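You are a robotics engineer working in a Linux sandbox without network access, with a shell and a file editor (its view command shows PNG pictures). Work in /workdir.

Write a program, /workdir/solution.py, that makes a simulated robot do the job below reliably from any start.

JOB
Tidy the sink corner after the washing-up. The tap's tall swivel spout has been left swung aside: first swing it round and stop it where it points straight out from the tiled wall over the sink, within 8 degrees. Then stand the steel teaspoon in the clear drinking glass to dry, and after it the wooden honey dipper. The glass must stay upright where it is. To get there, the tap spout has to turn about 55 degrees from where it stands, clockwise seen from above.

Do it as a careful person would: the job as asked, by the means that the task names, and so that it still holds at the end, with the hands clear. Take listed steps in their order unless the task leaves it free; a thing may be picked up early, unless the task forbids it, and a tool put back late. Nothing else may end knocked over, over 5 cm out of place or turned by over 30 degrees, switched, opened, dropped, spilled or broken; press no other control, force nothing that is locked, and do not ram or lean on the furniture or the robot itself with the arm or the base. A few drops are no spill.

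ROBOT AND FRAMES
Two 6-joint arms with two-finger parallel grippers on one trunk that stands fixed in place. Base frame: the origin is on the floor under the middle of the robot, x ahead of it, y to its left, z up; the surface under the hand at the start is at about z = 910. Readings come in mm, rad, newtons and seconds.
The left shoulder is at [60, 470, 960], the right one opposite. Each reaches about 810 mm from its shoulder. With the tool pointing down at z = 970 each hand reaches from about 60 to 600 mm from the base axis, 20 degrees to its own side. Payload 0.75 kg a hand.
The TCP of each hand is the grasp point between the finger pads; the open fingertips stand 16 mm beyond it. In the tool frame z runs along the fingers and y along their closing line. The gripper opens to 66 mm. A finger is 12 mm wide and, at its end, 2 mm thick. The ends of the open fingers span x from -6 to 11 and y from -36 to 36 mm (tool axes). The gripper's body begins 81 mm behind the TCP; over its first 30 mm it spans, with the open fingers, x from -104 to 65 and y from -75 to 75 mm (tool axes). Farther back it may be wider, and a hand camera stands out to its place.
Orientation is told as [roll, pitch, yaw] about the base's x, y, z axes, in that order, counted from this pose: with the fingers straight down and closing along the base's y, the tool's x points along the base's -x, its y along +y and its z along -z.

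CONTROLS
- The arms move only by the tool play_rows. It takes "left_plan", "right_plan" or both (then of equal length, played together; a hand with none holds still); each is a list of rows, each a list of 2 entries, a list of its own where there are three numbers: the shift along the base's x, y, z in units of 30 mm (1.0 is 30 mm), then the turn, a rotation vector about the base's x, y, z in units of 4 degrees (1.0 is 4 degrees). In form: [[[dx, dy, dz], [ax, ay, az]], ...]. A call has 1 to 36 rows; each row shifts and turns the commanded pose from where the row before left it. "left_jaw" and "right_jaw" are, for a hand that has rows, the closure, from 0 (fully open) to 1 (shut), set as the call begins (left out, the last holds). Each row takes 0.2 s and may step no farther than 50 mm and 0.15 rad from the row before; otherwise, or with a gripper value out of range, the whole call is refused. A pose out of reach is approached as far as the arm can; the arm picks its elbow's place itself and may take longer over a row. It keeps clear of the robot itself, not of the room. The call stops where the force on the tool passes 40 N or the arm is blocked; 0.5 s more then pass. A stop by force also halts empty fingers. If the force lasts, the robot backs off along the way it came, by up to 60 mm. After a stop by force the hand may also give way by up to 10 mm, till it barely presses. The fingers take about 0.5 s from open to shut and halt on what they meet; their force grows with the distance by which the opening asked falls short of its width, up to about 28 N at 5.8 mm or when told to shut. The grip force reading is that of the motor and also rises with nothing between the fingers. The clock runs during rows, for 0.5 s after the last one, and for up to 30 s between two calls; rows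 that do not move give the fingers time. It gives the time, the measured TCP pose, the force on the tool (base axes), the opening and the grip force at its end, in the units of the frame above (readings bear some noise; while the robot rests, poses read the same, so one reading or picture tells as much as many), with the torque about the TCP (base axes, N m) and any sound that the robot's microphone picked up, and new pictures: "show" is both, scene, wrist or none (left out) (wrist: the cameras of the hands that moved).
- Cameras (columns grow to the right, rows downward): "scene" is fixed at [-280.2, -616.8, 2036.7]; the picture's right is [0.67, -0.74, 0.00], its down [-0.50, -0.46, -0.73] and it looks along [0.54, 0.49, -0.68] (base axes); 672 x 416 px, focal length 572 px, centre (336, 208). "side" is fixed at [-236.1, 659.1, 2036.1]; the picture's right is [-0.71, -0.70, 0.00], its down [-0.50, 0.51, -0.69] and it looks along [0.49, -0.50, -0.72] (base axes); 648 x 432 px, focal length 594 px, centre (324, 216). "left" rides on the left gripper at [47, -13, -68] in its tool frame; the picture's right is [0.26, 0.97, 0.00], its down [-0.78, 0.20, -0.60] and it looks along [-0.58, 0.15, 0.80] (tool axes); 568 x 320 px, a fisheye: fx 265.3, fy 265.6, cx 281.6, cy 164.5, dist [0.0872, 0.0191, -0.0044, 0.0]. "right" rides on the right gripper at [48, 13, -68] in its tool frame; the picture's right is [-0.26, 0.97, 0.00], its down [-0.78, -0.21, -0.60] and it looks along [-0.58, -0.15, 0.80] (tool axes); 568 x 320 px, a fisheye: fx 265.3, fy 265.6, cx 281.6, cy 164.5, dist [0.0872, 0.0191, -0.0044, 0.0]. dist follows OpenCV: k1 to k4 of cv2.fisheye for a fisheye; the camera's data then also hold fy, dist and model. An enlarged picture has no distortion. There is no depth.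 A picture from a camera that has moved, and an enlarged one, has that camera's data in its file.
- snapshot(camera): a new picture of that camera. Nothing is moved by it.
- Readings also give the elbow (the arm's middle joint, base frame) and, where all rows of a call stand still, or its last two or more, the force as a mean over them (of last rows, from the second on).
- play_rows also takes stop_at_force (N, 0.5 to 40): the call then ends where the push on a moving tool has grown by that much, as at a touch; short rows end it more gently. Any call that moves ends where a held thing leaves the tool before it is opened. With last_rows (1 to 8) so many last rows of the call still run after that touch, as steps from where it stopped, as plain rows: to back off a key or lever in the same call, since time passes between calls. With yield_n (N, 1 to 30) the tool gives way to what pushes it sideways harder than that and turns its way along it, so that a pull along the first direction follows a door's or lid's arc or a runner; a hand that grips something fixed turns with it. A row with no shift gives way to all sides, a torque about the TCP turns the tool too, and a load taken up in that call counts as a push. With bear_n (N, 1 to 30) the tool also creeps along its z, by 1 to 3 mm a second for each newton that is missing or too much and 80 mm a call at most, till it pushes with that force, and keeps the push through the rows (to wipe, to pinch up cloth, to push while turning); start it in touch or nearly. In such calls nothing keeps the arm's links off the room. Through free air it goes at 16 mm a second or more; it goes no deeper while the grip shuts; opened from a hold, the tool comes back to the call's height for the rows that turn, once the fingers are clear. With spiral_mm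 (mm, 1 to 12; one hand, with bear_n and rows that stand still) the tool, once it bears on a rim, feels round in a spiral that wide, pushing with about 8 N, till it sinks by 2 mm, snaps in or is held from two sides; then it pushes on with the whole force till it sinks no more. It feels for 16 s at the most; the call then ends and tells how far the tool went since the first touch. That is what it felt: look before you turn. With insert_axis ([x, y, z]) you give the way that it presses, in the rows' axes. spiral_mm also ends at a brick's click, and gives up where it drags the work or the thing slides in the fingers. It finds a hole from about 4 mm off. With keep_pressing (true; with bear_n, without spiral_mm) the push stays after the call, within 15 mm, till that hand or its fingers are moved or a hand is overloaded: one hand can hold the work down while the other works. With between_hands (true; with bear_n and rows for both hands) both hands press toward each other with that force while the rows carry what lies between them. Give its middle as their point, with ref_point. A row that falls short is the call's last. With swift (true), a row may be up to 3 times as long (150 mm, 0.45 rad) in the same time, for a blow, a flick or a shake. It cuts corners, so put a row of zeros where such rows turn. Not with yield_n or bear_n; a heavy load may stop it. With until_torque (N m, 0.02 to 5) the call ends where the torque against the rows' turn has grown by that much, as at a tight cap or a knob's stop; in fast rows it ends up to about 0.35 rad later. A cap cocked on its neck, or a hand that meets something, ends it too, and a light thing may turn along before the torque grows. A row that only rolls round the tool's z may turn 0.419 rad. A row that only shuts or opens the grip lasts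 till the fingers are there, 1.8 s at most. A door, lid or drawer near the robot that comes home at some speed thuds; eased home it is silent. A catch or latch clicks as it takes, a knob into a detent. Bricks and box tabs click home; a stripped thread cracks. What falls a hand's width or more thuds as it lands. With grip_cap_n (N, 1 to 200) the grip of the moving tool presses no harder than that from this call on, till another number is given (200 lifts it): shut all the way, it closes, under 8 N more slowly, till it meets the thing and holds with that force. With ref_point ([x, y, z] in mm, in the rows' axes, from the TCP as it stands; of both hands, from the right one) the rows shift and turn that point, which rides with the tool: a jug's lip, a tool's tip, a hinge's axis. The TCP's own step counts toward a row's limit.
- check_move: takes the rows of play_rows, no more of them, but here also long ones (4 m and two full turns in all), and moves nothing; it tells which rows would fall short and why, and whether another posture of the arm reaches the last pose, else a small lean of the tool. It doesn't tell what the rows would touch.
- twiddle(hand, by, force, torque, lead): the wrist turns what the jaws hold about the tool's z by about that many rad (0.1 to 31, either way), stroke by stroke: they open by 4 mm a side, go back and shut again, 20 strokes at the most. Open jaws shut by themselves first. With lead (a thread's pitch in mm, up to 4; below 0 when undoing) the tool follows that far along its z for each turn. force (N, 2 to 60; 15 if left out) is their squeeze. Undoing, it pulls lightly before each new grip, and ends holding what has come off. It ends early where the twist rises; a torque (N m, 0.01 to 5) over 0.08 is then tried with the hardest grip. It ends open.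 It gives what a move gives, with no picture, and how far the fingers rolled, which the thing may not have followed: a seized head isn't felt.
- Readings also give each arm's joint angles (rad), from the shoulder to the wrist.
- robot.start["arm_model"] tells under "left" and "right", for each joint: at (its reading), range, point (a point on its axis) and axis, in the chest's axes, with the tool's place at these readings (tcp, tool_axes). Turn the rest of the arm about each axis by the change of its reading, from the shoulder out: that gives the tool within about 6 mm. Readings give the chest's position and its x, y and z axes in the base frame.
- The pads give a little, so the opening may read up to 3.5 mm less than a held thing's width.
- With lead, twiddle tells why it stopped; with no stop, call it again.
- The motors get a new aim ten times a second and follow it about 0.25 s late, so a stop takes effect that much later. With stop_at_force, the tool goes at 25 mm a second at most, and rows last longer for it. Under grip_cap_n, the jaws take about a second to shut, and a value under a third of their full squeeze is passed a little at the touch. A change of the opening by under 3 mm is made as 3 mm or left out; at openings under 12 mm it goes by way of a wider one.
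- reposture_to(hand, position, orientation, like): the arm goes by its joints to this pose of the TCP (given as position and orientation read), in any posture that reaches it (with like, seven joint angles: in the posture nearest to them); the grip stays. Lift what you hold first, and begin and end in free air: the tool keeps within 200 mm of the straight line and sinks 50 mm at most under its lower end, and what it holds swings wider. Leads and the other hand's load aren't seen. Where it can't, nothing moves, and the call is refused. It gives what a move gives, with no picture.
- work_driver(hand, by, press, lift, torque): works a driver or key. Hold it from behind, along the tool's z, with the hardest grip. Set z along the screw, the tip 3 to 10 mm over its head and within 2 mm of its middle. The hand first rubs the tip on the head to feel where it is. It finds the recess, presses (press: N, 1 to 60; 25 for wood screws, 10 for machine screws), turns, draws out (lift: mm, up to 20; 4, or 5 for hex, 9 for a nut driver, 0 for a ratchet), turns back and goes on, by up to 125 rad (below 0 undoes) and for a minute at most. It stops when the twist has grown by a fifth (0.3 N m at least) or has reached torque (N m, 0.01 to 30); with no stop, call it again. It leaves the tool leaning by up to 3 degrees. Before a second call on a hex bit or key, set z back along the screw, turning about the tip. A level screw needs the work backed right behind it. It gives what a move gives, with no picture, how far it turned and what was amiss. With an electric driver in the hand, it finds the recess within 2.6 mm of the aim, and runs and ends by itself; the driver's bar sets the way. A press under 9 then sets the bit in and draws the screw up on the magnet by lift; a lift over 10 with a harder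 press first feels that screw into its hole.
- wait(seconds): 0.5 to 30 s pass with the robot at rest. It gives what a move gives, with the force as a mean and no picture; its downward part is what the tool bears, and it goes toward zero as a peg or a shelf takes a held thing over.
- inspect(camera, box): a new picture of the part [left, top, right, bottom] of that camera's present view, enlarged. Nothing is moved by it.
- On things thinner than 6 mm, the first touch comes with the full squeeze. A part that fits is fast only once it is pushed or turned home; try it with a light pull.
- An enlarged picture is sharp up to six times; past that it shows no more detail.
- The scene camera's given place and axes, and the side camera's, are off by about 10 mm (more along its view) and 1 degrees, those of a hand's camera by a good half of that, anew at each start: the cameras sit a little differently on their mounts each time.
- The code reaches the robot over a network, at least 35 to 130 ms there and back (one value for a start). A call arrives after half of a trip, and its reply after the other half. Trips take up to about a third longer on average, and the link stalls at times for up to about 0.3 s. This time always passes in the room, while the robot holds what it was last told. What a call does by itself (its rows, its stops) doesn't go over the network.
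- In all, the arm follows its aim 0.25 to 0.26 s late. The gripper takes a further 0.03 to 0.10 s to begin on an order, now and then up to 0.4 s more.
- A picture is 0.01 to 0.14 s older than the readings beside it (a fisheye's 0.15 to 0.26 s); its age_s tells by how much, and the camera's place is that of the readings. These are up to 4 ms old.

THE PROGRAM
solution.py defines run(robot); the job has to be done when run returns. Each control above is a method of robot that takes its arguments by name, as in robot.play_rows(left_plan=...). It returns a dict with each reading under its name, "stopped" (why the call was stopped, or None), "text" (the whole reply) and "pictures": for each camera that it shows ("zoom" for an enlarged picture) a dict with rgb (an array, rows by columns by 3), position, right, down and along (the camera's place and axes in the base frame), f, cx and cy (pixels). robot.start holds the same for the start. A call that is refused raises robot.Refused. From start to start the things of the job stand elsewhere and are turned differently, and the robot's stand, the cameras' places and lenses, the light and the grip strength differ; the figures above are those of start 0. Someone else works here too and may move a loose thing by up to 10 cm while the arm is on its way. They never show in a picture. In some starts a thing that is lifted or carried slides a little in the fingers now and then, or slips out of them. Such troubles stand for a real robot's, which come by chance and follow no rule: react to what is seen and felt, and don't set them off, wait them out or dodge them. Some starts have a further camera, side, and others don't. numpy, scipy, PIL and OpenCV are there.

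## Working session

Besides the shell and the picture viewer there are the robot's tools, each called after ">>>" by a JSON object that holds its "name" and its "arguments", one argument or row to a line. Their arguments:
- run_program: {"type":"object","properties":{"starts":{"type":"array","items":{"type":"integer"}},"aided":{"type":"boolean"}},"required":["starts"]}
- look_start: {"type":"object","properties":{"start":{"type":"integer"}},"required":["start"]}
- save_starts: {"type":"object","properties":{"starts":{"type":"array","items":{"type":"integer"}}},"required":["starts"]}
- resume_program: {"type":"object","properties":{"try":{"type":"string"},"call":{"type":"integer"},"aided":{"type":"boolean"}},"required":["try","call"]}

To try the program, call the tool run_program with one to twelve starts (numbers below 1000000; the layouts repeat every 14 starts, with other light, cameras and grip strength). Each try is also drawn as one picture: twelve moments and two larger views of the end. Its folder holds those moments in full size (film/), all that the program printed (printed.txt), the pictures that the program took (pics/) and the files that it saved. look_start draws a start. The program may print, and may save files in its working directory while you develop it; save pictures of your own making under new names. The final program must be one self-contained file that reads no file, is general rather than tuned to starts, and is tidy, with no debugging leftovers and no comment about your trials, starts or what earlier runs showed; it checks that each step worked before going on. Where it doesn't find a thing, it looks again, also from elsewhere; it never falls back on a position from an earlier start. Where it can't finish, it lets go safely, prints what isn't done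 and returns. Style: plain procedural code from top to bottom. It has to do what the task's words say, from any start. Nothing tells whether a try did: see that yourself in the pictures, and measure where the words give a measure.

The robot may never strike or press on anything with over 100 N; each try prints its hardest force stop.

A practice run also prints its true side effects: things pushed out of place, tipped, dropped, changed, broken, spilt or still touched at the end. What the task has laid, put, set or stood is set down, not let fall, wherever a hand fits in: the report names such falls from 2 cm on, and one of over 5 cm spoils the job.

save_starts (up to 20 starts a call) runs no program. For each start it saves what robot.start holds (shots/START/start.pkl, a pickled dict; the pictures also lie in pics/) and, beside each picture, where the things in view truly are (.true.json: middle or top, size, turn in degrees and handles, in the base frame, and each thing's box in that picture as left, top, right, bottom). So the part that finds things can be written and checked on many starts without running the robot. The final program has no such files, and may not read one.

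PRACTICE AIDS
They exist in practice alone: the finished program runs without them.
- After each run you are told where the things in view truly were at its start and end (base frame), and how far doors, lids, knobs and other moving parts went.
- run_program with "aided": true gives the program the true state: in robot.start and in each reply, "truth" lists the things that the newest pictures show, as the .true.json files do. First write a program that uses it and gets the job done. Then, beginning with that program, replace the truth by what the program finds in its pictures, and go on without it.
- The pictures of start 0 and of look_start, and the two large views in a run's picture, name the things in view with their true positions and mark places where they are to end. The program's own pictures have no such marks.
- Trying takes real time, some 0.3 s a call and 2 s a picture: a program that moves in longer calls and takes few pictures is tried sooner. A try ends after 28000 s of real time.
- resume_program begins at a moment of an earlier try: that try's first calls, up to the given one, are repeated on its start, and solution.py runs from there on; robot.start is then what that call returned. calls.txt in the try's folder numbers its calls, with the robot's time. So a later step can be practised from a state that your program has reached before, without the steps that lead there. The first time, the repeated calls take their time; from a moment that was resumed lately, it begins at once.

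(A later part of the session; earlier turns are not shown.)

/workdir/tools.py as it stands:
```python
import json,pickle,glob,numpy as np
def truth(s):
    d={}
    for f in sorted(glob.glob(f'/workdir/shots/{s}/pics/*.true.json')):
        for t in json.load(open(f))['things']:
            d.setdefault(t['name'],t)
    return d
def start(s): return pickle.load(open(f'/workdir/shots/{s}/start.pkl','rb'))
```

>>> {"name": "run_program", "arguments": {
  "starts": [1],
  "aided": true
}}

```text
start 1: the program ran to its end; ended at 3 s after 11 calls; force stops 0; side effects: none; picture: runs/003_start1/film.png
truly, at the start (base frame, mm): tap spout middle [733.0, 281.0, 1182.0], turned to 55.0 degrees (shut 0.0, open 60.0); teaspoon middle [264.0, 28.0, 917.0], turned -81.0 degrees; tumbler middle [358.0, 22.0, 956.0], turned 50.0 degrees; honey dipper middle [368.0, -120.0, 922.0], turned -158.0 degrees; tea towel middle [488.0, -373.0, 913.0], its own corners [[313.0, -271.0, 911.0], [316.0, -276.0, 913.0], [322.0, -274.0, 914.0], [327.0, -274.0, 916.0]], 27% lying open; mini oven temperature dial middle [411.0, 784.0, 1102.0], turned to 0.0 degrees (shut 0.0, open 270.0); mini oven timer dial middle [411.0, 784.0, 1004.0], turned to 0.0 degrees (shut 0.0, open 270.0)
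truly, at the end (base frame, mm): tap spout middle [733.0, 281.0, 1182.0], turned to 55.0 degrees (shut 0.0, open 60.0); teaspoon middle [264.0, 28.0, 917.0], turned -81.0 degrees; tumbler middle [358.0, 22.0, 956.0], turned 50.0 degrees; honey dipper middle [368.0, -120.0, 922.0], turned -158.0 degrees; tea towel middle [488.0, -373.0, 913.0], its own corners [[313.0, -271.0, 911.0], [316.0, -276.0, 913.0], [322.0, -274.0, 914.0], [327.0, -274.0, 916.0]], 27% lying open; mini oven temperature dial middle [411.0, 784.0, 1102.0], turned to 0.0 degrees (shut 0.0, open 270.0); mini oven timer dial middle [411.0, 784.0, 1004.0], turned to 0.0 degrees (shut 0.0, open 270.0)
truly, parts that move: tap spout turns from 0 (shut) to 60 (open) degrees: 55 at the start, 55 to 55 on the way, 55 at the end; mini oven temperature dial turns from 0 (shut) to 270 (open) degrees: 0 at the start, 0 to 0 on the way, 0 at the end; mini oven timer dial turns from 0 (shut) to 270 (open) degrees: 0 at the start, 0 to 0 on the way, 0 at the end
angles: [0.548, -0.208, 0.0, 1.47, -0.002, 1.895, 0.55]\nright_elbow: [57.0, -472.0, 1266.0]\nright joints allow a turn about the tool's z of: [2.443, -3.491]\nchest position: [-0.1, -0.1, 959.9]\nchest axes: [[1.0, 0.0, 0.0], [0.0, 1.0, 0.0], [0.0, 0.0, 1.0]]", 'time_s': 2.9, 'left_position': [300.2, 470.0, 1158.2], 'left_orientation': [0.0, 0.007, 0.004], 'left_force': [-0.3, 1.3, -1.2], 'left_moment': [-0.1, -0.27, -0.08], 'left_width': 66.0, 'left_grip_force': 0.1, 'left_joint angles': [0.0, -0.337, 0.0, 1.585, 0.0, 1.901, 0.002], 'left_elbow': [17.0, 469.9, 1263.1], 'right_position': [298.4, -324.8, 1157.6], 'right_orientation': [-0.011, 0.01, -0.004], 'right_force': [-9.1, -7.0, -9.4], 'right_moment': [-0.22, 0.2, 0.0], 'right_width': 33.1, 'right_grip_force':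 0.2, 'right_joint angles': [0.548, -0.208, 0.0, 1.47, -0.002, 1.895, 0.55], 'right_elbow': [57.0, -472.0, 1266.0], "right joints allow a turn about the tool's z of": [2.443, -3.491], 'chest position': [-0.1, -0.1, 959.9], 'chest axes': [[1.0, 0.0, 0.0], [0.0, 1.0, 0.0], [0.0, 0.0, 1.0]], 'truth': [{'name': 'tap spout', 'centre': [733.0, 281.0, 1182.0], 'handles': [[669.0, 189.0, 1146.0]], 'moves': 'turns', 'axis': [0.0, 0.0, 1.0], 'pivot': [778.0, 345.0, 1002.0], 'now': 55.0, 'shut_open': [0.0, 60.0]}, {'name': 'teaspoon', 'centre': [264.0, 28.0, 917.0], 'size': [140.0, 29.0, 14.0], 'yaw': -81.0, 'tilt': 0, 'foot_top_z': [910.0, 924.0], 'handles': [[261.0, 47.0, 917.0]]}, {'name': 'tumbler', 'centre': [358.0, 22.0, 956.0], 'size': [80.0, 78.0, 92.0], 'yaw': 50.0, 'tilt': 0, 'foot_top_z': [910.0, 1002.0]}, {'name': 'honey dipper', 'centre': [368.0, -120.0, 922.0], 'size': [140.0, 24.0, 24.0], 'yaw': -158.0, 'tilt': 0, 'foot_top_z': [910.0, 934.0]}, {'name': 'tea towel', 'centre': [488.0, -373.0, 913.0], 'corners': [[661.0, -479.0, 911.0], [644.0, -252.0, 912.0], [313.0, -271.0, 911.0], [335.0, -501.0, 911.0]], 'top_z': 926.0, 'own_corners': [[313.0, -271.0, 911.0], [316.0, -276.0, 913.0], [322.0, -274.0, 914.0], [327.0, -274.0, 916.0]], 'lies_open': 0.27}, {'name': 'mini oven temperature dial', 'centre': [411.0, 784.0, 1102.0], 'handles': [[412.0, 784.0, 1102.0]], 'moves': 'turns', 'axis': [1.0, 0.0, 0.0], 'pivot': [421.0, 784.0, 1102.0], 'now': 0.0, 'shut_open': [0.0, 270.0]}, {'name': 'mini oven timer dial', 'centre': [411.0, 784.0, 1004.0], 'handles': [[412.0, 784.0, 1004.0]], 'moves': 'turns', 'axis': [1.0, 0.0, 0.0], 'pivot': [421.0, 784.0, 1004.0], 'now': 0.0, 'shut_open': [0.0, 270.0]}]}
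```

```bash
cd /workdir; ls -R runs/003_start1 | head -60; cut -c1-900 runs/003_start1/printed.txt; cat runs/003_start1/calls.txt | cut -c1-200
```

```text
runs/003_start1:
calls.txt
film
film.png
pics
printed.txt
solution.py

runs/003_start1/film:
00_0s.png
01_0s.png
02_0s.png
03_0s.png
04_0s.png
05_0s.png
06_3s.png
07_3s.png
08_3s.png
09_3s.png
10_3s.png
11_3s.png

runs/003_start1/pics:
000_left.json
000_left.png
000_right.json
000_right.png
000_scene.json
000_scene.png
000_side.json
000_side.png
001_zoom.json
001_zoom.png
002_zoom.json
002_zoom.png
003_zoom.json
003_zoom.png
004_zoom.json
004_zoom.png
005_zoom.json
005_zoom.png
006_zoom.json
006_zoom.png
007_zoom.json
007_zoom.png
008_zoom.json
008_zoom.png
009_zoom.json
009_zoom.png
011_right.json
011_right.png
/workdir/runs/003_start1 ['Refused', 'start']
[{'name': 'tap spout', 'centre': [733.0, 281.0, 1182.0], 'handles': [[669.0, 189.0, 1146.0]], 'moves': 'turns', 'axis': [0.0, 0.0, 1.0], 'pivot': [778.0, 345.0, 1002.0], 'now': 55.0, 'shut_open': [0.0, 60.0]}, {'name': 'teaspoon', 'centre': [264.0, 28.0, 917.0], 'size': [140.0, 29.0, 14.0], 'yaw': -81.0, 'tilt': 0, 'foot_top_z': [910.0, 924.0], 'handles': [[261.0, 47.0, 917.0]]}, {'name': 'tumbler', 'centre': [358.0, 22.0, 956.0], 'size': [80.0, 78.0, 92.0], 'yaw': 50.0, 'tilt': 0, 'foot_top_z': [910.0, 1002.0]}, {'name': 'honey dipper', 'centre': [368.0, -120.0, 922.0], 'size': [140.0, 24.0, 24.0], 'yaw': -158.0, 'tilt': 0, 'foot_top_z': [910.0, 934.0]}, {'name': 'tea towel', 'centre': [488.0, -373.0, 913.0], 'corners': [[661.0, -479.0, 911.0], [644.0, -252.0, 912.0], [313.0, -271.0, 911.0], [335.0, -501.0, 911.0]], 'top_z': 926.0, 'own_corners': [[313.0, -271.0, 911.0], [316.0, -276.0,
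scene [290, 196, 450, 356] {'position': array([ 295.3,  533.3, 1890.5]), 'right': array([-0.9693, -0.246 ,  0.    ]), 'down': array([-0.1988,  0.7831, -0.5892]), 'along': array([ 0.1449, -0.5711, -0.808 ]), 'f': 1441.0, 'cx': 247.6, 'cy': 31.2, 'age_s': 0.068, 'rgb': (416, 672, 3)} ['stopped', 'text', '2.60 times; it has an f, cx and cy of its own', 'truth', 'pictures']
scene [0, 177, 200, 416] {'position': array([ 295.3,  533.3, 1890.5]), 'right': array([-0.9693, -0.246 ,  0.    ]), 'down': array([-0.1988,  0.7831, -0.5892]), 'along': array([ 0.1449, -0.5711, -0.808 ]), 'f': 964.7, 'cx': 584.8, 'cy': 54.0, 'age_s': 0.088, 'rgb': (416, 672, 3)} ['stopped', 'text', '1.74 times; it has an f, cx and cy of its own', 'truth', 'pictures']
scene [367, 0, 547, 99] {'position': array([ 295.3,  533.3, 1890.5]), 'right': array([-0.9693, -0.246 ,  0.    ]), 'down': array([-0.1988,  0.7831, -0.5892]), 'along': array([ 0.1449, -0.5711, -0.808 ]), 'f': 2069.2, 'cx': -115.7, 'cy': 776.5, 'age_s': 0.084, 'rgb': (416, 672, 3)} ['stopped', 'text', '3.73 times; it has an f, cx and cy of its own', 'truth', 'pictures']
side [264, 214, 424, 374] {'position': array([-417.6,  582. , 1943. ]), 'right': array([-0.5584, -0.8296,  0.    ]), 'down': array([-0.5188,  0.3492, -0.7803]), 'along': array([ 0.6473, -0.4358, -0.6253]), 'f': 1602.3, 'cx': 270.0, 'cy': 5.4, 'age_s': 0.085, 'rgb': (432, 648, 3)} ['stopped', 'text', '2.70 times; it has an f, cx and cy of its own', 'truth', 'pictures']
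side [20, 44, 280, 304] {'position': array([-417.6,  582. , 1943. ]), 'right': array([-0.5584, -0.8296,  0.    ]), 'down': array([-0.5188,  0.3492, -0.7803]), 'along': array([ 0.6473, -0.4358, -0.6253]), 'f': 986.0, 'cx': 538.3, 'cy': 285.8, 'age_s': 0.072, 'rgb': (432, 648, 3)} ['stopped', 'text', '1.66 times; it has an f, cx and cy of its own', 'truth', 'pictures']
side [438, 46, 618, 226] {'position': array([-417.6,  582. , 1943. ]), 'right': array([-0.5584, -0.8296,  0.    ]), 'down': array([-0.5188,  0.3492, -0.7803]), 'along': array([ 0.6473, -0.4358, -0.6253]), 'f': 1424.3, 'cx': -129.6, 'cy': 408.0, 'age_s': 0.069, 'rgb': (432, 648, 3)} ['stopped', 'text', '2.40 times; it has an f, cx and cy of its own', 'truth', 'pictures']
side [43, 215, 223, 395] {'position': array([-417.6,  582. , 1943. ]), 'right': array([-0.5584, -0.8296,  0.    ]), 'down': array([-0.5188,  0.3492, -0.7803]), 'along': array([ 0.6473, -0.4358, -0.6253]), 'f': 1424.3, 'cx': 777.6, 'cy': 2.4, 'age_s': 0.089, 'rgb': (432, 648, 3)} ['stopped', 'text', '2.40 times; it has an f, cx and cy of its own', 'truth', 'pictures']
{'position': array([ 252.6, -456.2, 1225.8]), 'right': array([ 0.2543,  0.9672, -0.0034]), 'down': array([ 0.7799, -0.2029,  0.5921]), 'along': array([ 0.5719, -0.1531, -0.8058]), 'f': 324.2, 'cx': 279.0, 'cy': 292.3, 'age_s': 0.184, 'rgb': (568, 568, 3)}
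{'position': array([ 252.6, -456.2, 1225.8]), 'right': array([ 0.2543,  0.9672, -0.0034]), 'down': array([ 0.7799, -0.203 ,  0.5921]), 'along': array([ 0.5719, -0.1531, -0.8058]), 'f': 167.4, 'cx': 279.3, 'cy': 289.5, 'age_s': 0.214, 'rgb': (568, 568, 3)}
{'stopped': None, 'text': 'right hand would fall short: row 2 (row 2: the arm is stretched; short by 258.0 mm and 0.0 rad; no clear posture reaches the last pose from here)', 'right hand would fall short': 'row 2 (row 2: the arm is stretched; short by 258.0 mm and 0.0 rad; no clear posture reaches the last pose from here)', 'truth': [{'name': 'tap spout', 'centre': [733.0, 281.0, 1182.0], 'handles': [[669.0, 189.0, 1146.0]], 'moves': 'turns', 'axis': [0.0, 0.0, 1.0], 'pivot': [778.0, 345.0, 1002.0], 'now': 55.0, 'shut_open': [0.0, 60.0]}, {'name': 'teaspoon', 'centre': [264.0, 28.0, 917.0], 'size': [140.0, 29.0, 14.0], 'yaw': -81.0, 'tilt': 0, 'foot_top_z': [910.0, 924.0], 'handles': [[261.0, 47.0, 917.0]]}, {'name': 'tumbler', 'centre': [358.0, 22.0, 956.0], 'size': [80.0, 78.0, 92.0], 'yaw': 50.0, 'tilt': 0, 'foot_top_z': [910.0, 1002.0]}, {'name': 'honey dipper', 'centre': [368.0, -12
{'stopped': None, 'text': "time_s: 2.9\nleft_position: [300.2, 470.0, 1158.2]\nleft_orientation: [0.0, 0.007, 0.004]\nleft_force: [-0.3, 1.3, -1.2]\nleft_moment: [-0.1, -0.27, -0.08]\nleft_width: 66.0\nleft_grip_force: 0.1\nleft_joint angles: [0.0, -0.337, 0.0, 1.585, 0.0, 1.901, 0.002]\nleft_elbow: [17.0, 469.9, 1263.1]\nright_position: [298.4, -324.8, 1157.6]\nright_orientation: [-0.011, 0.01, -0.004]\nright_force: [-9.1, -7.0, -9.4]\nright_moment: [-0.22, 0.2, 0.0]\nright_width: 33.1\nright_grip_force: 0.2\nright_joint angles: [0.548, -0.208, 0.0, 1.47, -0.002, 1.895, 0.55]\nright_elbow: [57.0, -472.0, 1266.0]\nright joints allow a turn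 about the tool's z of: [2.443, -3.491]\nchest position: [-0.1, -0.1, 959.9]\nchest axes: [[1.0, 0.0, 0.0], [0.0, 1.0, 0.0], [0.0, 0.0, 1.0]]", 'time_s': 2.9, 'left_position': [300.2, 470.0, 1158.2], 'left_orientation': [0.0, 0.007, 0.004], 'left_force'
1 0.1 s inspect
2 0.2 s inspect
3 0.4 s inspect
4 0.5 s inspect
5 0.6 s inspect
6 0.8 s inspect
7 0.9 s inspect
8 1.0 s inspect
9 1.1 s inspect
10 1.3 s check_move
11 2.9 s play_rows
```

```bash
cd /workdir; cat >> tools.py <<'E'
from PIL import Image, ImageDraw
def mont(files,out,cols=3,scale=1.0,labels=None):
    ims=[Image.open(f).convert('RGB') if isinstance(f,str) else Image.fromarray(f).convert('RGB') for f in files]
    ims=[i.resize((int(i.width*scale),int(i.height*scale)),Image.LANCZOS) if scale!=1 else i for i in ims]
    w=max(i.width for i in ims)+3;h=max(i.height for i in ims)+3
    W=Image.new('RGB',(w*cols,h*((len(ims)+cols-1)//cols)))
    D=ImageDraw.Draw(W)
    for k,i in enumerate(ims):
        W.paste(i,(w*(k%cols),h*(k//cols)))
        l=labels[k] if labels else (files[k].split('/')[-1] if isinstance(files[k],str) else str(k))
        D.text((w*(k%cols)+3,h*(k//cols)+2),str(l),fill=(255,0,0))
    W.save(out)
E
python3 -c "
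from tools import *
mont(sorted(glob.glob('runs/003_start1/pics/*zoom.png')),'pics/m.png')"
```

```text
(no output)
```

View /workdir/pics/m.png

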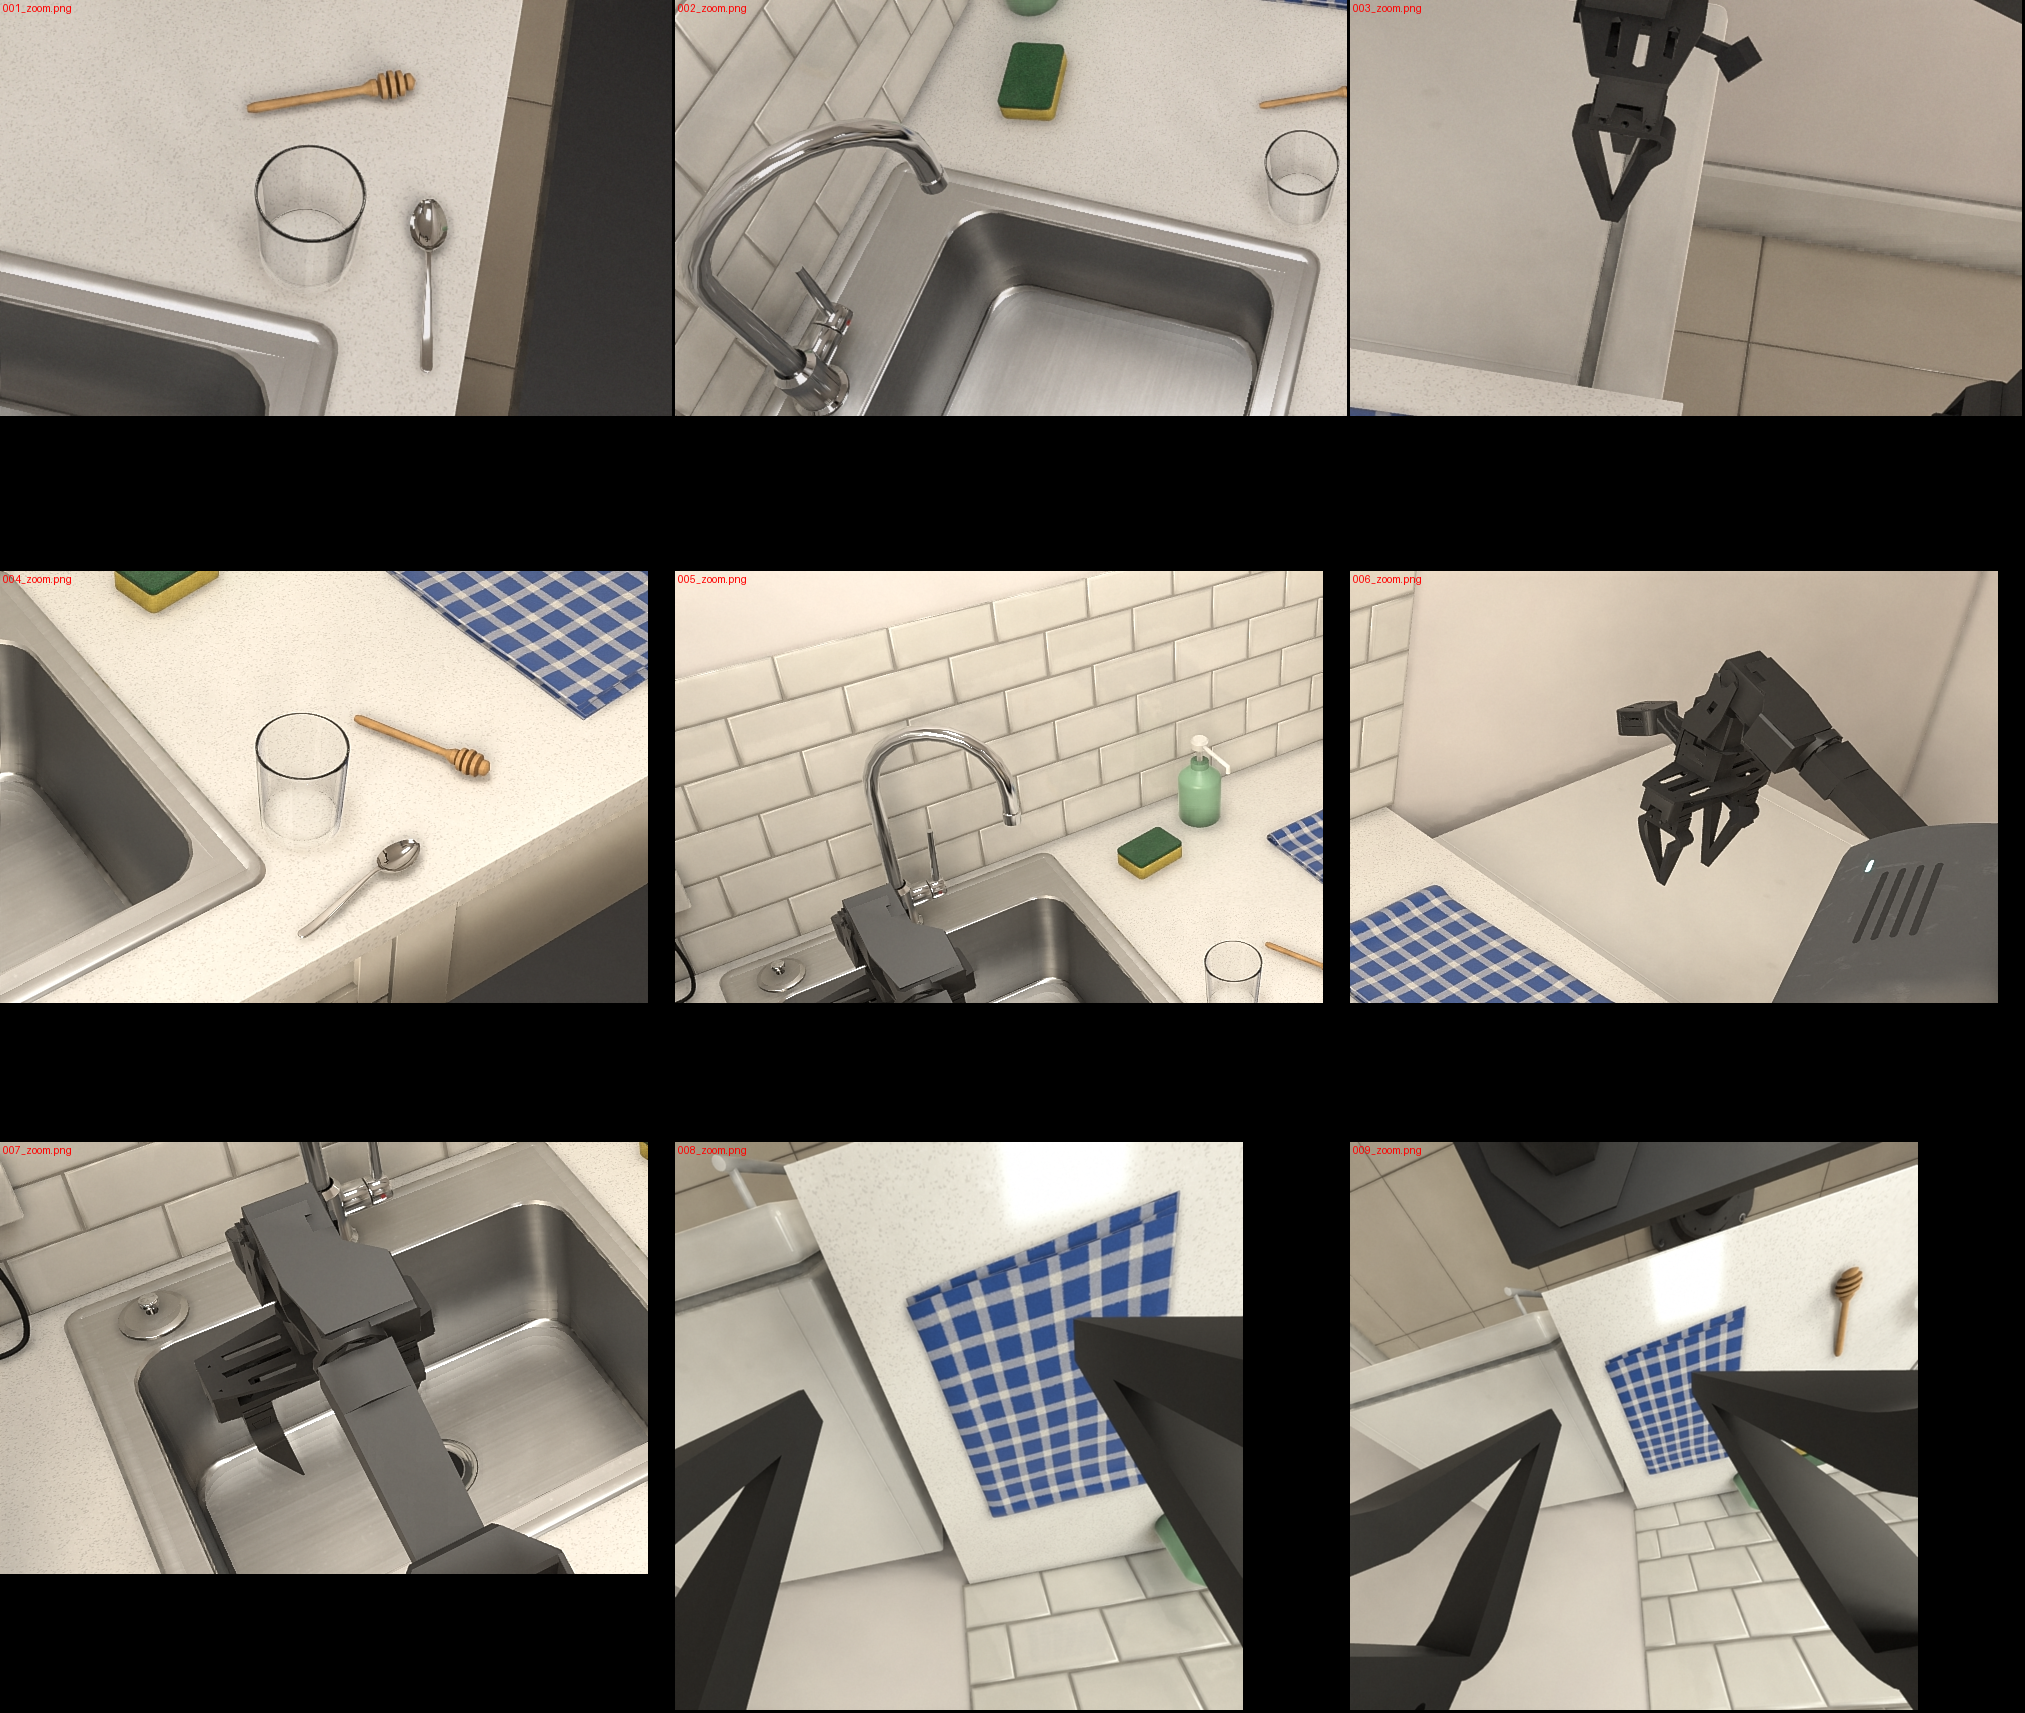

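```bash
mkdir -p /workdir/dev; cd /workdir; cat > dev/base.py <<'E'
import numpy as np
import cv2
from scipy.spatial.transform import Rotation as Rot

UP = np.array([0.0, 0.0, 1.0])
DOWN_POSE = np.diag([-1.0, 1.0, -1.0])
ACTIVE = [0, 1, 3, 4, 5, 6]
S = {}


def unit(v):
    return np.asarray(v, float) / (np.linalg.norm(v, axis=-1, keepdims=True) + 1e-12)


def flat(angle):
    return np.stack([np.cos(angle), np.sin(angle), np.zeros_like(angle)], -1)


def turn(vector):
    return Rot.from_rotvec(vector).as_matrix()


def wrap(angle):
    return (angle + np.pi) % (2 * np.pi) - np.pi


def tool_axes(heading, lean):
    """Tool axes with the fingers leaning from straight down toward the heading."""
    return turn(UP * heading) @ turn([0, -lean, 0]) @ DOWN_POSE


def read_arm(start, hand):
    model = start["arm_model"][hand]
    chest, axes = np.array(start["chest position"]), np.array(start["chest axes"]).T
    return {"at": np.array(model["at"])[ACTIVE], "range": np.array(model["range"])[ACTIVE],
            "point": np.array(model["point"])[ACTIVE] @ axes.T + chest,
            "axis": unit(np.array(model["axis"])[ACTIVE] @ axes.T),
            "tcp": axes @ model["tcp"] + chest,
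            "tool": Rot.from_matrix(axes @ np.array(model["tool_axes"]).T).as_matrix()}


def forward(hand, q):
    """TCP, tool axes, elbow and wrist for rows of joint angles."""
    arm = S["arm"][hand]
    q = np.atleast_2d(q)
    R, t = np.tile(np.eye(3), (len(q), 1, 1)), np.zeros((len(q), 3))
    points = []
    for k in range(6):
        points.append(R @ arm["point"][k] + t)
        R = R @ turn((q[:, k] - arm["at"][k])[:, None] * arm["axis"][k])
        t = points[k] - R @ arm["point"][k]
    return R @ arm["tcp"] + t, R @ arm["tool"], points[2], points[4]


def inverse(hand, p, R, flip=1):
    """Elbow-up joint angles for rows of poses, and the spare reach in mm."""
    arm = S["arm"][hand]
    p, R = np.atleast_2d(p), np.reshape(R, (-1, 3, 3))
    shoulder, elbow, wrist = arm["point"][[1, 2, 4]]
    upper, fore = elbow - shoulder, wrist - elbow
    a, b = np.linalg.norm(upper), np.linalg.norm(fore)
    w = p - R[:, :, 2] * np.linalg.norm(arm["tcp"] - wrist) - shoulder
    reach = np.linalg.norm(w, axis=1)
    yaw = np.arctan2(w[:, 1], w[:, 0])
    lift = np.arcsin(w[:, 2] / reach) + np.arccos(np.clip((a * a + reach ** 2 - b * b) / (2 * a * reach), -1, 1))
    bend = np.arccos(np.clip((reach ** 2 - a * a - b * b) / (2 * a * b), -1, 1))
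    out = flat(np.arctan2(fore[1], fore[0]))
    lift0, slope0 = np.arctan2(upper[2], upper @ out), np.arctan2(fore[2], fore @ out)
    frame = turn(yaw[:, None] * UP) @ turn((bend - lift)[:, None] * [0, 1.0, 0])
    M = frame.transpose(0, 2, 1) @ R @ np.array([[0, 0, -1.0], [0, 1, 0], [1, 0, 0]])
    pitch = flip * np.arccos(np.clip(M[:, 0, 0], -1, 1))
    roll = np.arctan2(flip * M[:, 1, 0], -flip * M[:, 2, 0])
    spin = np.arctan2(flip * M[:, 0, 1], flip * M[:, 0, 2])
    sign = np.sign([arm["axis"][0, 2], arm["axis"][3] @ fore, arm["axis"][5] @ arm["tool"][:, 2]])
    q = np.stack([sign[0] * yaw, arm["at"][1] + lift0 - lift, arm["at"][2] + bend - lift0 + slope0,
                  sign[1] * roll, pitch, sign[2] * spin], 1)
    return q, a + b - reach


def pose(hand):
    reading = S["last"]
    return (np.array(reading[hand + "_position"], float),
            Rot.from_euler("xyz", reading[hand + "_orientation"]).as_matrix() @ DOWN_POSE)


def joints(hand):
    return np.array(S["last"][hand + "_joint angles"])[ACTIVE]


def setup(robot):
    S.update(robot=robot, last=robot.start, arm={h: read_arm(robot.start, h) for h in ("left", "right")})
E
cat > dev/t_ik.py <<'E'
import sys; sys.path[:0]=['/workdir','/workdir/dev']
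from base import *; from tools import *
np.set_printoptions(precision=3,suppress=True,linewidth=200)
class R: start=start(1)
setup(R)
rng=np.random.default_rng(0)
for h in ('left','right'):
    print(joints(h), inverse(h,*pose(h)))
    q=rng.uniform([-1,-1,.5,-2,-1.5,-2],[1,1,2,2,1.5,2],(200,6))
    p,Rm,e,w=forward(h,q)
    for f in (1,-1):
        q2,_=inverse(h,p,Rm,f); m=(np.sign(q[:,4])==f)&(abs(q[:,4])>.2)&(abs(q2[:,0]-q[:,0])<1)
        print(abs(wrap(q2-q))[m].max(0), m.sum())
print(forward('right',np.array([0.548, -0.208, 0.0, 1.47, -0.002, 1.895, 0.55])[ACTIVE]))
print(tool_axes(0.,np.pi/2))
E
python3 dev/t_ik.py
```

```text
[-0.002 -0.337  1.585  0.002  1.901  0.002] (array([[-0.002, -0.336,  1.584,  0.002,  1.901,  0.003]]), array([140.153]))
[0.002 0.001 0.001 0.004 0.001 0.005] 83
[0.001 0.001 0.001 0.004 0.001 0.004] 72
[ 0.    -0.337  1.583 -0.002  1.901  0.   ] (array([[ 0.001, -0.337,  1.583, -0.002,  1.901,  0.001]]), array([139.881]))
[0.009 0.001 0.002 0.008 0.003 0.006] 71
[0.004 0.001 0.002 0.006 0.003 0.007] 82
(array([[ 298.34 , -325.035, 1157.155]]), array([[[-1.   ,  0.003, -0.011],
        [ 0.003,  1.   , -0.01 ],
        [ 0.011, -0.01 , -1.   ]]]), array([[  56.74 , -472.009, 1265.702]]), array([[ 300.687, -323.113, 1356.936]]))
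[[-0.  0.  1.]
 [ 0.  1.  0.]
 [-1.  0. -0.]]
```

```bash
cd /workdir; cat > dev/exp_common.py <<'E'

import pickle
LOG = []
np.set_printoptions(precision=1, suppress=True, linewidth=200)


def call(name, **args):
    reply = getattr(S["robot"], name)(**args)
    if "time_s" in reply and "left_position" in reply:
        S["last"] = reply
    return reply


def keep(tag, pic, **more):
    LOG.append(dict(tag=tag, pic=pic, last={k: v for k, v in S["last"].items() if k not in ("pictures", "text")}, **more))


def dump():
    pickle.dump(LOG, open("log.pkl", "wb"))


def project(c, p):
    d = np.asarray(p, float) - c["position"]
    return np.stack([c["cx"] + c["f"] * (d @ c["right"]) / (d @ c["along"]), c["cy"] + c["f"] * (d @ c["down"]) / (d @ c["along"])], -1)


def zoom(cam, p, half):
    c = S["robot"].start["pictures"][cam]
    u, v = project(c, p)
    h = half * c["f"] / np.linalg.norm(np.asarray(p) - c["position"])
    H, W = c["rgb"].shape[:2]
    box = [int(max(0, u - h)), int(max(0, v - h)), int(min(W, u + h)), int(min(H, v + h))]
    if box[2] - box[0] < 20 or box[3] - box[1] < 20:
        return None
    return call("inspect", camera=cam, box=box)["pictures"]["zoom"]


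def rows_between(P, R):
    return [[((P[k + 1] - P[k]) / 30).tolist(), (Rot.from_matrix(R[k + 1] @ R[k].T).as_rotvec() / np.radians(4)).tolist()] for k in range(len(P) - 1)]


def go(hand, p, R, step=30, **args):
    p0, R0 = S.setdefault("cmd", {}).get(hand) or pose(hand)
    w = Rot.from_matrix(R @ R0.T).as_rotvec()
    n = int(max(1, np.ceil(np.linalg.norm(p - p0) / step), np.ceil(np.linalg.norm(w) / 0.12)))
    t = np.linspace(0, 1, n + 1)[:, None]
    rows = rows_between(p0 + t * (p - p0), turn(t * w) @ R0)
    for k in range(0, n, 36):
        r = call("play_rows", **{hand + "_plan": rows[k:k + 36]}, **args)
    S["cmd"][hand] = (np.array(p, float), R)
    p1, R1 = pose(hand)
    print(hand, "cmd", np.array(p), "err", p1 - p, np.degrees(Rot.from_matrix(R1 @ R.T).as_rotvec()), "F", r[hand + "_force"], "w", r[hand + "_width"], r["stopped"] or "")
    return r
E
cat > dev/e1.py <<'E'
def run(robot):
    setup(robot)
    A = np.array
    for cam in ("scene", "side"):
        keep("wide_" + cam, zoom(cam, [480, 0, 920], 330))
    R = tool_axes(0.6, 0.0)
    go("right", A([330., -200, 1120]), R)
    go("right", A([330., -200, 1120]), R)
    for k in range(1, 5):
        go("right", A([330. + 2 * k, -200, 1120]), R)
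    for k in range(1, 5):
        go("right", A([338., -200, 1120 + 2 * k]), R)
    for k in range(1, 5):
        go("right", A([338., -200 - 2 * k, 1128]), R)
    for head, lean, p in [(0.6, 0, [330, -150, 1100]), (0.6, 0.5, [330, -150, 1050]), (0.6, 1.1, [330, -100, 1080]), (2.0, 0.5, [330, -150, 1080]), (3.0, 0.4, [450, -100, 1080]), (1.0, 0.0, [450, -100, 1080]), (-1.2, 0.4, [330, 0, 1100])]:
        r = go("right", A(p, float), tool_axes(head, lean), show="wrist")
        keep("hand", r["pictures"]["right"])
        for cam in ("scene", "side"):
            pp, RR = pose("right")
            keep(cam, zoom(cam, pp - 70 * RR[:, 2], 160))
    R = tool_axes(0.6, 0.4)
    go("right", A([480., -170, 1050]), R)
    go("right", A([480., -170, 950]), R, right_jaw=0.6)
    for z in (940, 935, 930, 926, 922, 918, 914, 910):
        go("right", A([480., -170, z]), R)
    go("right", A([480., -170, 950]), R)
    r = go("right", A([480., -170, 905]), R, step=3, stop_at_force=4)
    print(r["text"].split("left_position")[0], r["text"].split("chest axes")[1])
    S["cmd"]["right"] = pose("right")
    go("right", pose("right")[0], R)
    go("right", pose("right")[0] + [0, 0, 50], R)
    dump()
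E
cat dev/base.py dev/exp_common.py dev/e1.py > solution.py
```

```text
(no output)
```

>>> {"name": "run_program", "arguments": {
  "starts": [1]
}}

```text
start 1: the program ran to its end; ended at 50 s after 51 calls; force stops 1, the hardest at 47 N; side effects: none; picture: runs/004_start1/film.png
truly, at the start (base frame, mm): tap spout middle [733.0, 281.0, 1182.0], turned to 55.0 degrees (shut 0.0, open 60.0); teaspoon middle [264.0, 28.0, 917.0], turned -81.0 degrees; tumbler middle [358.0, 22.0, 956.0], turned 50.0 degrees; honey dipper middle [368.0, -120.0, 922.0], turned -158.0 degrees; tea towel middle [488.0, -373.0, 913.0], its own corners [[313.0, -271.0, 911.0], [316.0, -276.0, 913.0], [322.0, -274.0, 914.0], [327.0, -274.0, 916.0]], 27% lying open; mini oven temperature dial middle [411.0, 784.0, 1102.0], turned to 0.0 degrees (shut 0.0, open 270.0); mini oven timer dial middle [411.0, 784.0, 1004.0], turned to 0.0 degrees (shut 0.0, open 270.0)
truly, at the end (base frame, mm): tap spout middle [733.0, 281.0, 1182.0], turned to 55.0 degrees (shut 0.0, open 60.0); teaspoon middle [264.0, 28.0, 917.0], turned -81.0 degrees; tumbler middle [358.0, 22.0, 956.0], turned 50.0 degrees; honey dipper middle [368.0, -120.0, 922.0], turned -158.0 degrees; tea towel middle [488.0, -373.0, 913.0], its own corners [[313.0, -271.0, 911.0], [316.0, -276.0, 913.0], [322.0, -274.0, 914.0], [327.0, -274.0, 916.0]], 27% lying open; washing-up liquid pump middle [753.0, -195.0, 1059.0], slid to -0.0 (shut 0.0, open 13.0); washing-up liquid bottle middle [768.0, -195.0, 968.0], turned -90.0 degrees; sponge middle [708.0, -55.0, 926.0]; mini oven temperature dial middle [411.0, 784.0, 1102.0], turned to 0.0 degrees (shut 0.0, open 270.0); mini oven timer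 dial middle [411.0, 784.0, 1004.0], turned to 0.0 degrees (shut 0.0, open 270.0)
truly, parts that move: tap spout turns from 0 (shut) to 60 (open) degrees: 55 at the start, 55 to 55 on the way, 55 at the end; mini oven temperature dial turns from 0 (shut) to 270 (open) degrees: 0 at the start, 0 to 0 on the way, 0 at the end; mini oven timer dial turns from 0 (shut) to 270 (open) degrees: 0 at the start, 0 to 0 on the way, 0 at the end; washing-up liquid pump slides from 0 (shut) to 13 (open) mm: -0 at the start, -0 to -0 on the way, -0 at the end
 330. -100. 1080.] err [ 3.6  0.1 -9.1] [-0.7  0.6 -0.5] F [4.7, 9.0, 3.6] w 66.0 
right cmd [ 330. -150. 1080.] err [-2.7 -1.4 -2.7] [ 0.1  1.2 -0.1] F [-13.2, -8.2, -6.8] w 66.0 
right cmd [ 450. -100. 1080.] err [-39.9 -18.2 -11.2] [ -0.2   3.5 -19.4] F [0.4, -1.0, 1.3] w 66.0 
right cmd [ 450. -100. 1080.] err [-42.7 -18.3  -5.9] [ -3.1  -7.9 -17.1] F [-16.2, -19.7, -12.9] w 66.0 
right cmd [ 330.    0. 1100.] err [ 24.7 -72.7 -15.5] [-3.3 13.9 50. ] F [-3.7, -9.4, -2.4] w 66.0 
right cmd [ 480. -170. 1050.] err [ 20.  -74.8 -15.1] [-12.6  -5.8  49.9] F [-16.5, -6.0, -7.7] w 66.0 
right cmd [ 480. -170.  950.] err [ 22.8 -75.4 -10.7] [-12.7  -5.7  49.8] F [2.9, 0.7, 5.3] w 25.9 
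right cmd [ 480. -170.  940.] err [ 23.7 -75.1 -11.4] [-12.7  -5.7  49.8] F [4.0, 0.3, 6.2] w 25.9 
right cmd [ 480. -170.  935.] err [ 23.9 -74.9  -8.8] [-12.8  -5.9  49.8] F [3.5, 0.6, 13.1] w 26.4 
right cmd [ 480. -170.  930.] err [ 24.1 -74.9  -3.9] [-12.6  -6.4  49.8] F [2.2, -1.4, 20.0] w 26.6 
right cmd [ 480. -170.  926.] err [ 24.1 -75.    0.1] [-12.7  -6.9  49.7] F [0.3, -2.5, 22.8] w 26.9 
right cmd [ 480. -170.  922.] err [ 24.2 -75.    4.1] [-12.6  -7.2  49.6] F [-2.1, -2.8, 26.8] w 26.9 
right cmd [ 480. -170.  918.] err [ 24.4 -75.    8.1] [-12.5  -7.4  49.5] F [-4.1, -5.0, 29.9] w 27.4 
right cmd [ 480. -170.  914.] err [ 24.8 -75.1  12.2] [-12.5  -7.6  49.5] F [-5.6, -6.2, 35.1] w 27.6 
right cmd [ 480. -170.  910.] err [ 24.9 -74.4  16.1] [-12.3  -8.   49.4] F [-0.9, -0.9, -0.9] w 25.9 stopped in row 1 (right hand): the force on the tool passed its limit at 47 N (the readings are from after the stop); the commanded pose is now the measured one
right cmd [ 480. -170.  950.] err [ 24.2 -74.7   0.8] [-12.4  -6.1  49.7] F [-0.4, -0.8, -9.2] w 29.0 
right cmd [ 480. -170.  905.] err [ 26.4 -73.9  45.3] [-12.4  -7.   49.4] F [9.9, 5.0, 2.1] w 29.0 stopped in row 3 (right hand): the force on the tool changed by as much as was asked; the commanded pose now lies on the row's line, as far along as the tool got
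time_s: 46.6
 : [[1.0, 0.0, 0.0], [0.0, 1.0, 0.0], [0.0, 0.0, 1.0]]
stops so far: 1, the hardest at 47 N
stopped in row 3 (right hand): the force on the tool changed by as much as was asked; the commanded pose now lies on the row's line, as far along as the tool got
right cmd [ 506.4 -243.9  950.3] err [ 0.2 -0.7 -8.4] [-2.2  0.3 -0.2] F [12.8, 6.7, -1.3] w 29.0 
right cmd [ 506.6 -244.6  991.9] err [ -1.4   0.3 -15. ] [-2.5  0.7 -0.1] F [0.3, 0.1, -9.1] w 29.0
```

```bash
cd /workdir; cut -c1-400 runs/004_start1/printed.txt | head -22; python3 -c "
from tools import *
L=pickle.load(open('runs/004_start1/log.pkl','rb'))
L=[l for l in L if l['pic'] is not None]
mont([l['pic']['rgb'] for l in L[2:14]],'pics/m.png',3,labels=[l['tag'] for l in L[2:14]])"
```

```text
right cmd [ 330. -200. 1120.] err [-0.6 -3.4 -2.8] [-0.4  0.1 -0.7] F [-10.4, -11.6, -8.9] w 66.0 
right cmd [ 330. -200. 1120.] err [-0.2 -2.8 -2.8] [-0.3  0.  -0.6] F [-10.4, -10.5, -9.0] w 66.0 
right cmd [ 332. -200. 1120.] err [-0.9 -0.9 -2.2] [-0.3  0.1 -0.2] F [-12.0, -11.6, -11.3] w 66.0 
right cmd [ 334. -200. 1120.] err [-1.  -0.9 -2.1] [-0.3  0.1 -0.2] F [-11.4, -11.1, -11.8] w 66.0 
right cmd [ 336. -200. 1120.] err [-1.  -1.1 -1.9] [-0.3  0.2 -0.2] F [-11.8, -11.2, -12.3] w 66.0 
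right cmd [ 338. -200. 1120.] err [-1.2 -0.6 -1.6] [-0.2  0.1 -0.2] F [-12.3, -10.9, -11.7] w 66.0 
right cmd [ 338. -200. 1122.] err [-0.9 -0.7 -2.1] [-0.3  0.2 -0.2] F [-12.2, -10.4, -10.4] w 66.0 
right cmd [ 338. -200. 1124.] err [-1.2 -0.8 -1.6] [-0.3  0.1 -0.2] F [-12.5, -10.3, -12.4] w 66.0 
right cmd [ 338. -200. 1126.] err [-0.4 -0.4 -2.6] [-0.3  0.2 -0.2] F [-11.9, -11.1, -11.4] w 66.0 
right cmd [ 338. -200. 1128.] err [-0.3 -0.5 -2.3] [-0.3  0.2 -0.2] F [-12.3, -11.6, -12.3] w 66.0 
right cmd [ 338. -202. 1128.] err [-0.2  1.4 -2.2] [-0.3  0.2 -0.2] F [-6.1, -3.9, -4.4] w 66.0 
right cmd [ 338. -204. 1128.] err [ 0.6  1.9 -3.5] [-0.5  0.3 -0.2] F [5.9, 6.3, 8.3] w 66.0 
right cmd [ 338. -206. 1128.] err [ 1.   2.6 -5.7] [-0.6  0.5 -0.2] F [6.9, 9.6, 7.9] w 66.0 
right cmd [ 338. -208. 1128.] err [ 1.4  2.7 -7.8] [-0.9  0.8 -0.2] F [10.8, 10.1, 10.2] w 66.0 
right cmd [ 330. -150. 1100.] err [ 0.8 -2.1 -3.5] [-0.6  0.4 -0.1] F [-11.0, -13.3, -9.2] w 66.0 
right cmd [ 330. -150. 1050.] err [  1.2   0.  -10.5] [-1.3  1.3  0. ] F [10.5, 11.5, 3.6] w 66.0 
right cmd [ 330. -100. 1080.] err [ 3.6  0.1 -9.1] [-0.7  0.6 -0.5] F [4.7, 9.0, 3.6] w 66.0 
right cmd [ 330. -150. 1080.] err [-2.7 -1.4 -2.7] [ 0.1  1.2 -0.1] F [-13.2, -8.2, -6.8] w 66.0 
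right cmd [ 450. -100. 1080.] err [-39.9 -18.2 -11.2] [ -0.2   3.5 -19.4] F [0.4, -1.0, 1.3] w 66.0 
right cmd [ 450. -100. 1080.] err [-42.7 -18.3  -5.9] [ -3.1  -7.9 -17.1] F [-16.2, -19.7, -12.9] w 66.0 
right cmd [ 330.    0. 1100.] err [ 24.7 -72.7 -15.5] [-3.3 13.9 50. ] F [-3.7, -9.4, -2.4] w 66.0 
right cmd [ 480. -170. 1050.] err [ 20.  -74.8 -15.1] [-12.6  -5.8  49.9] F [-16.5, -6.0, -7.7] w 66.0 
```

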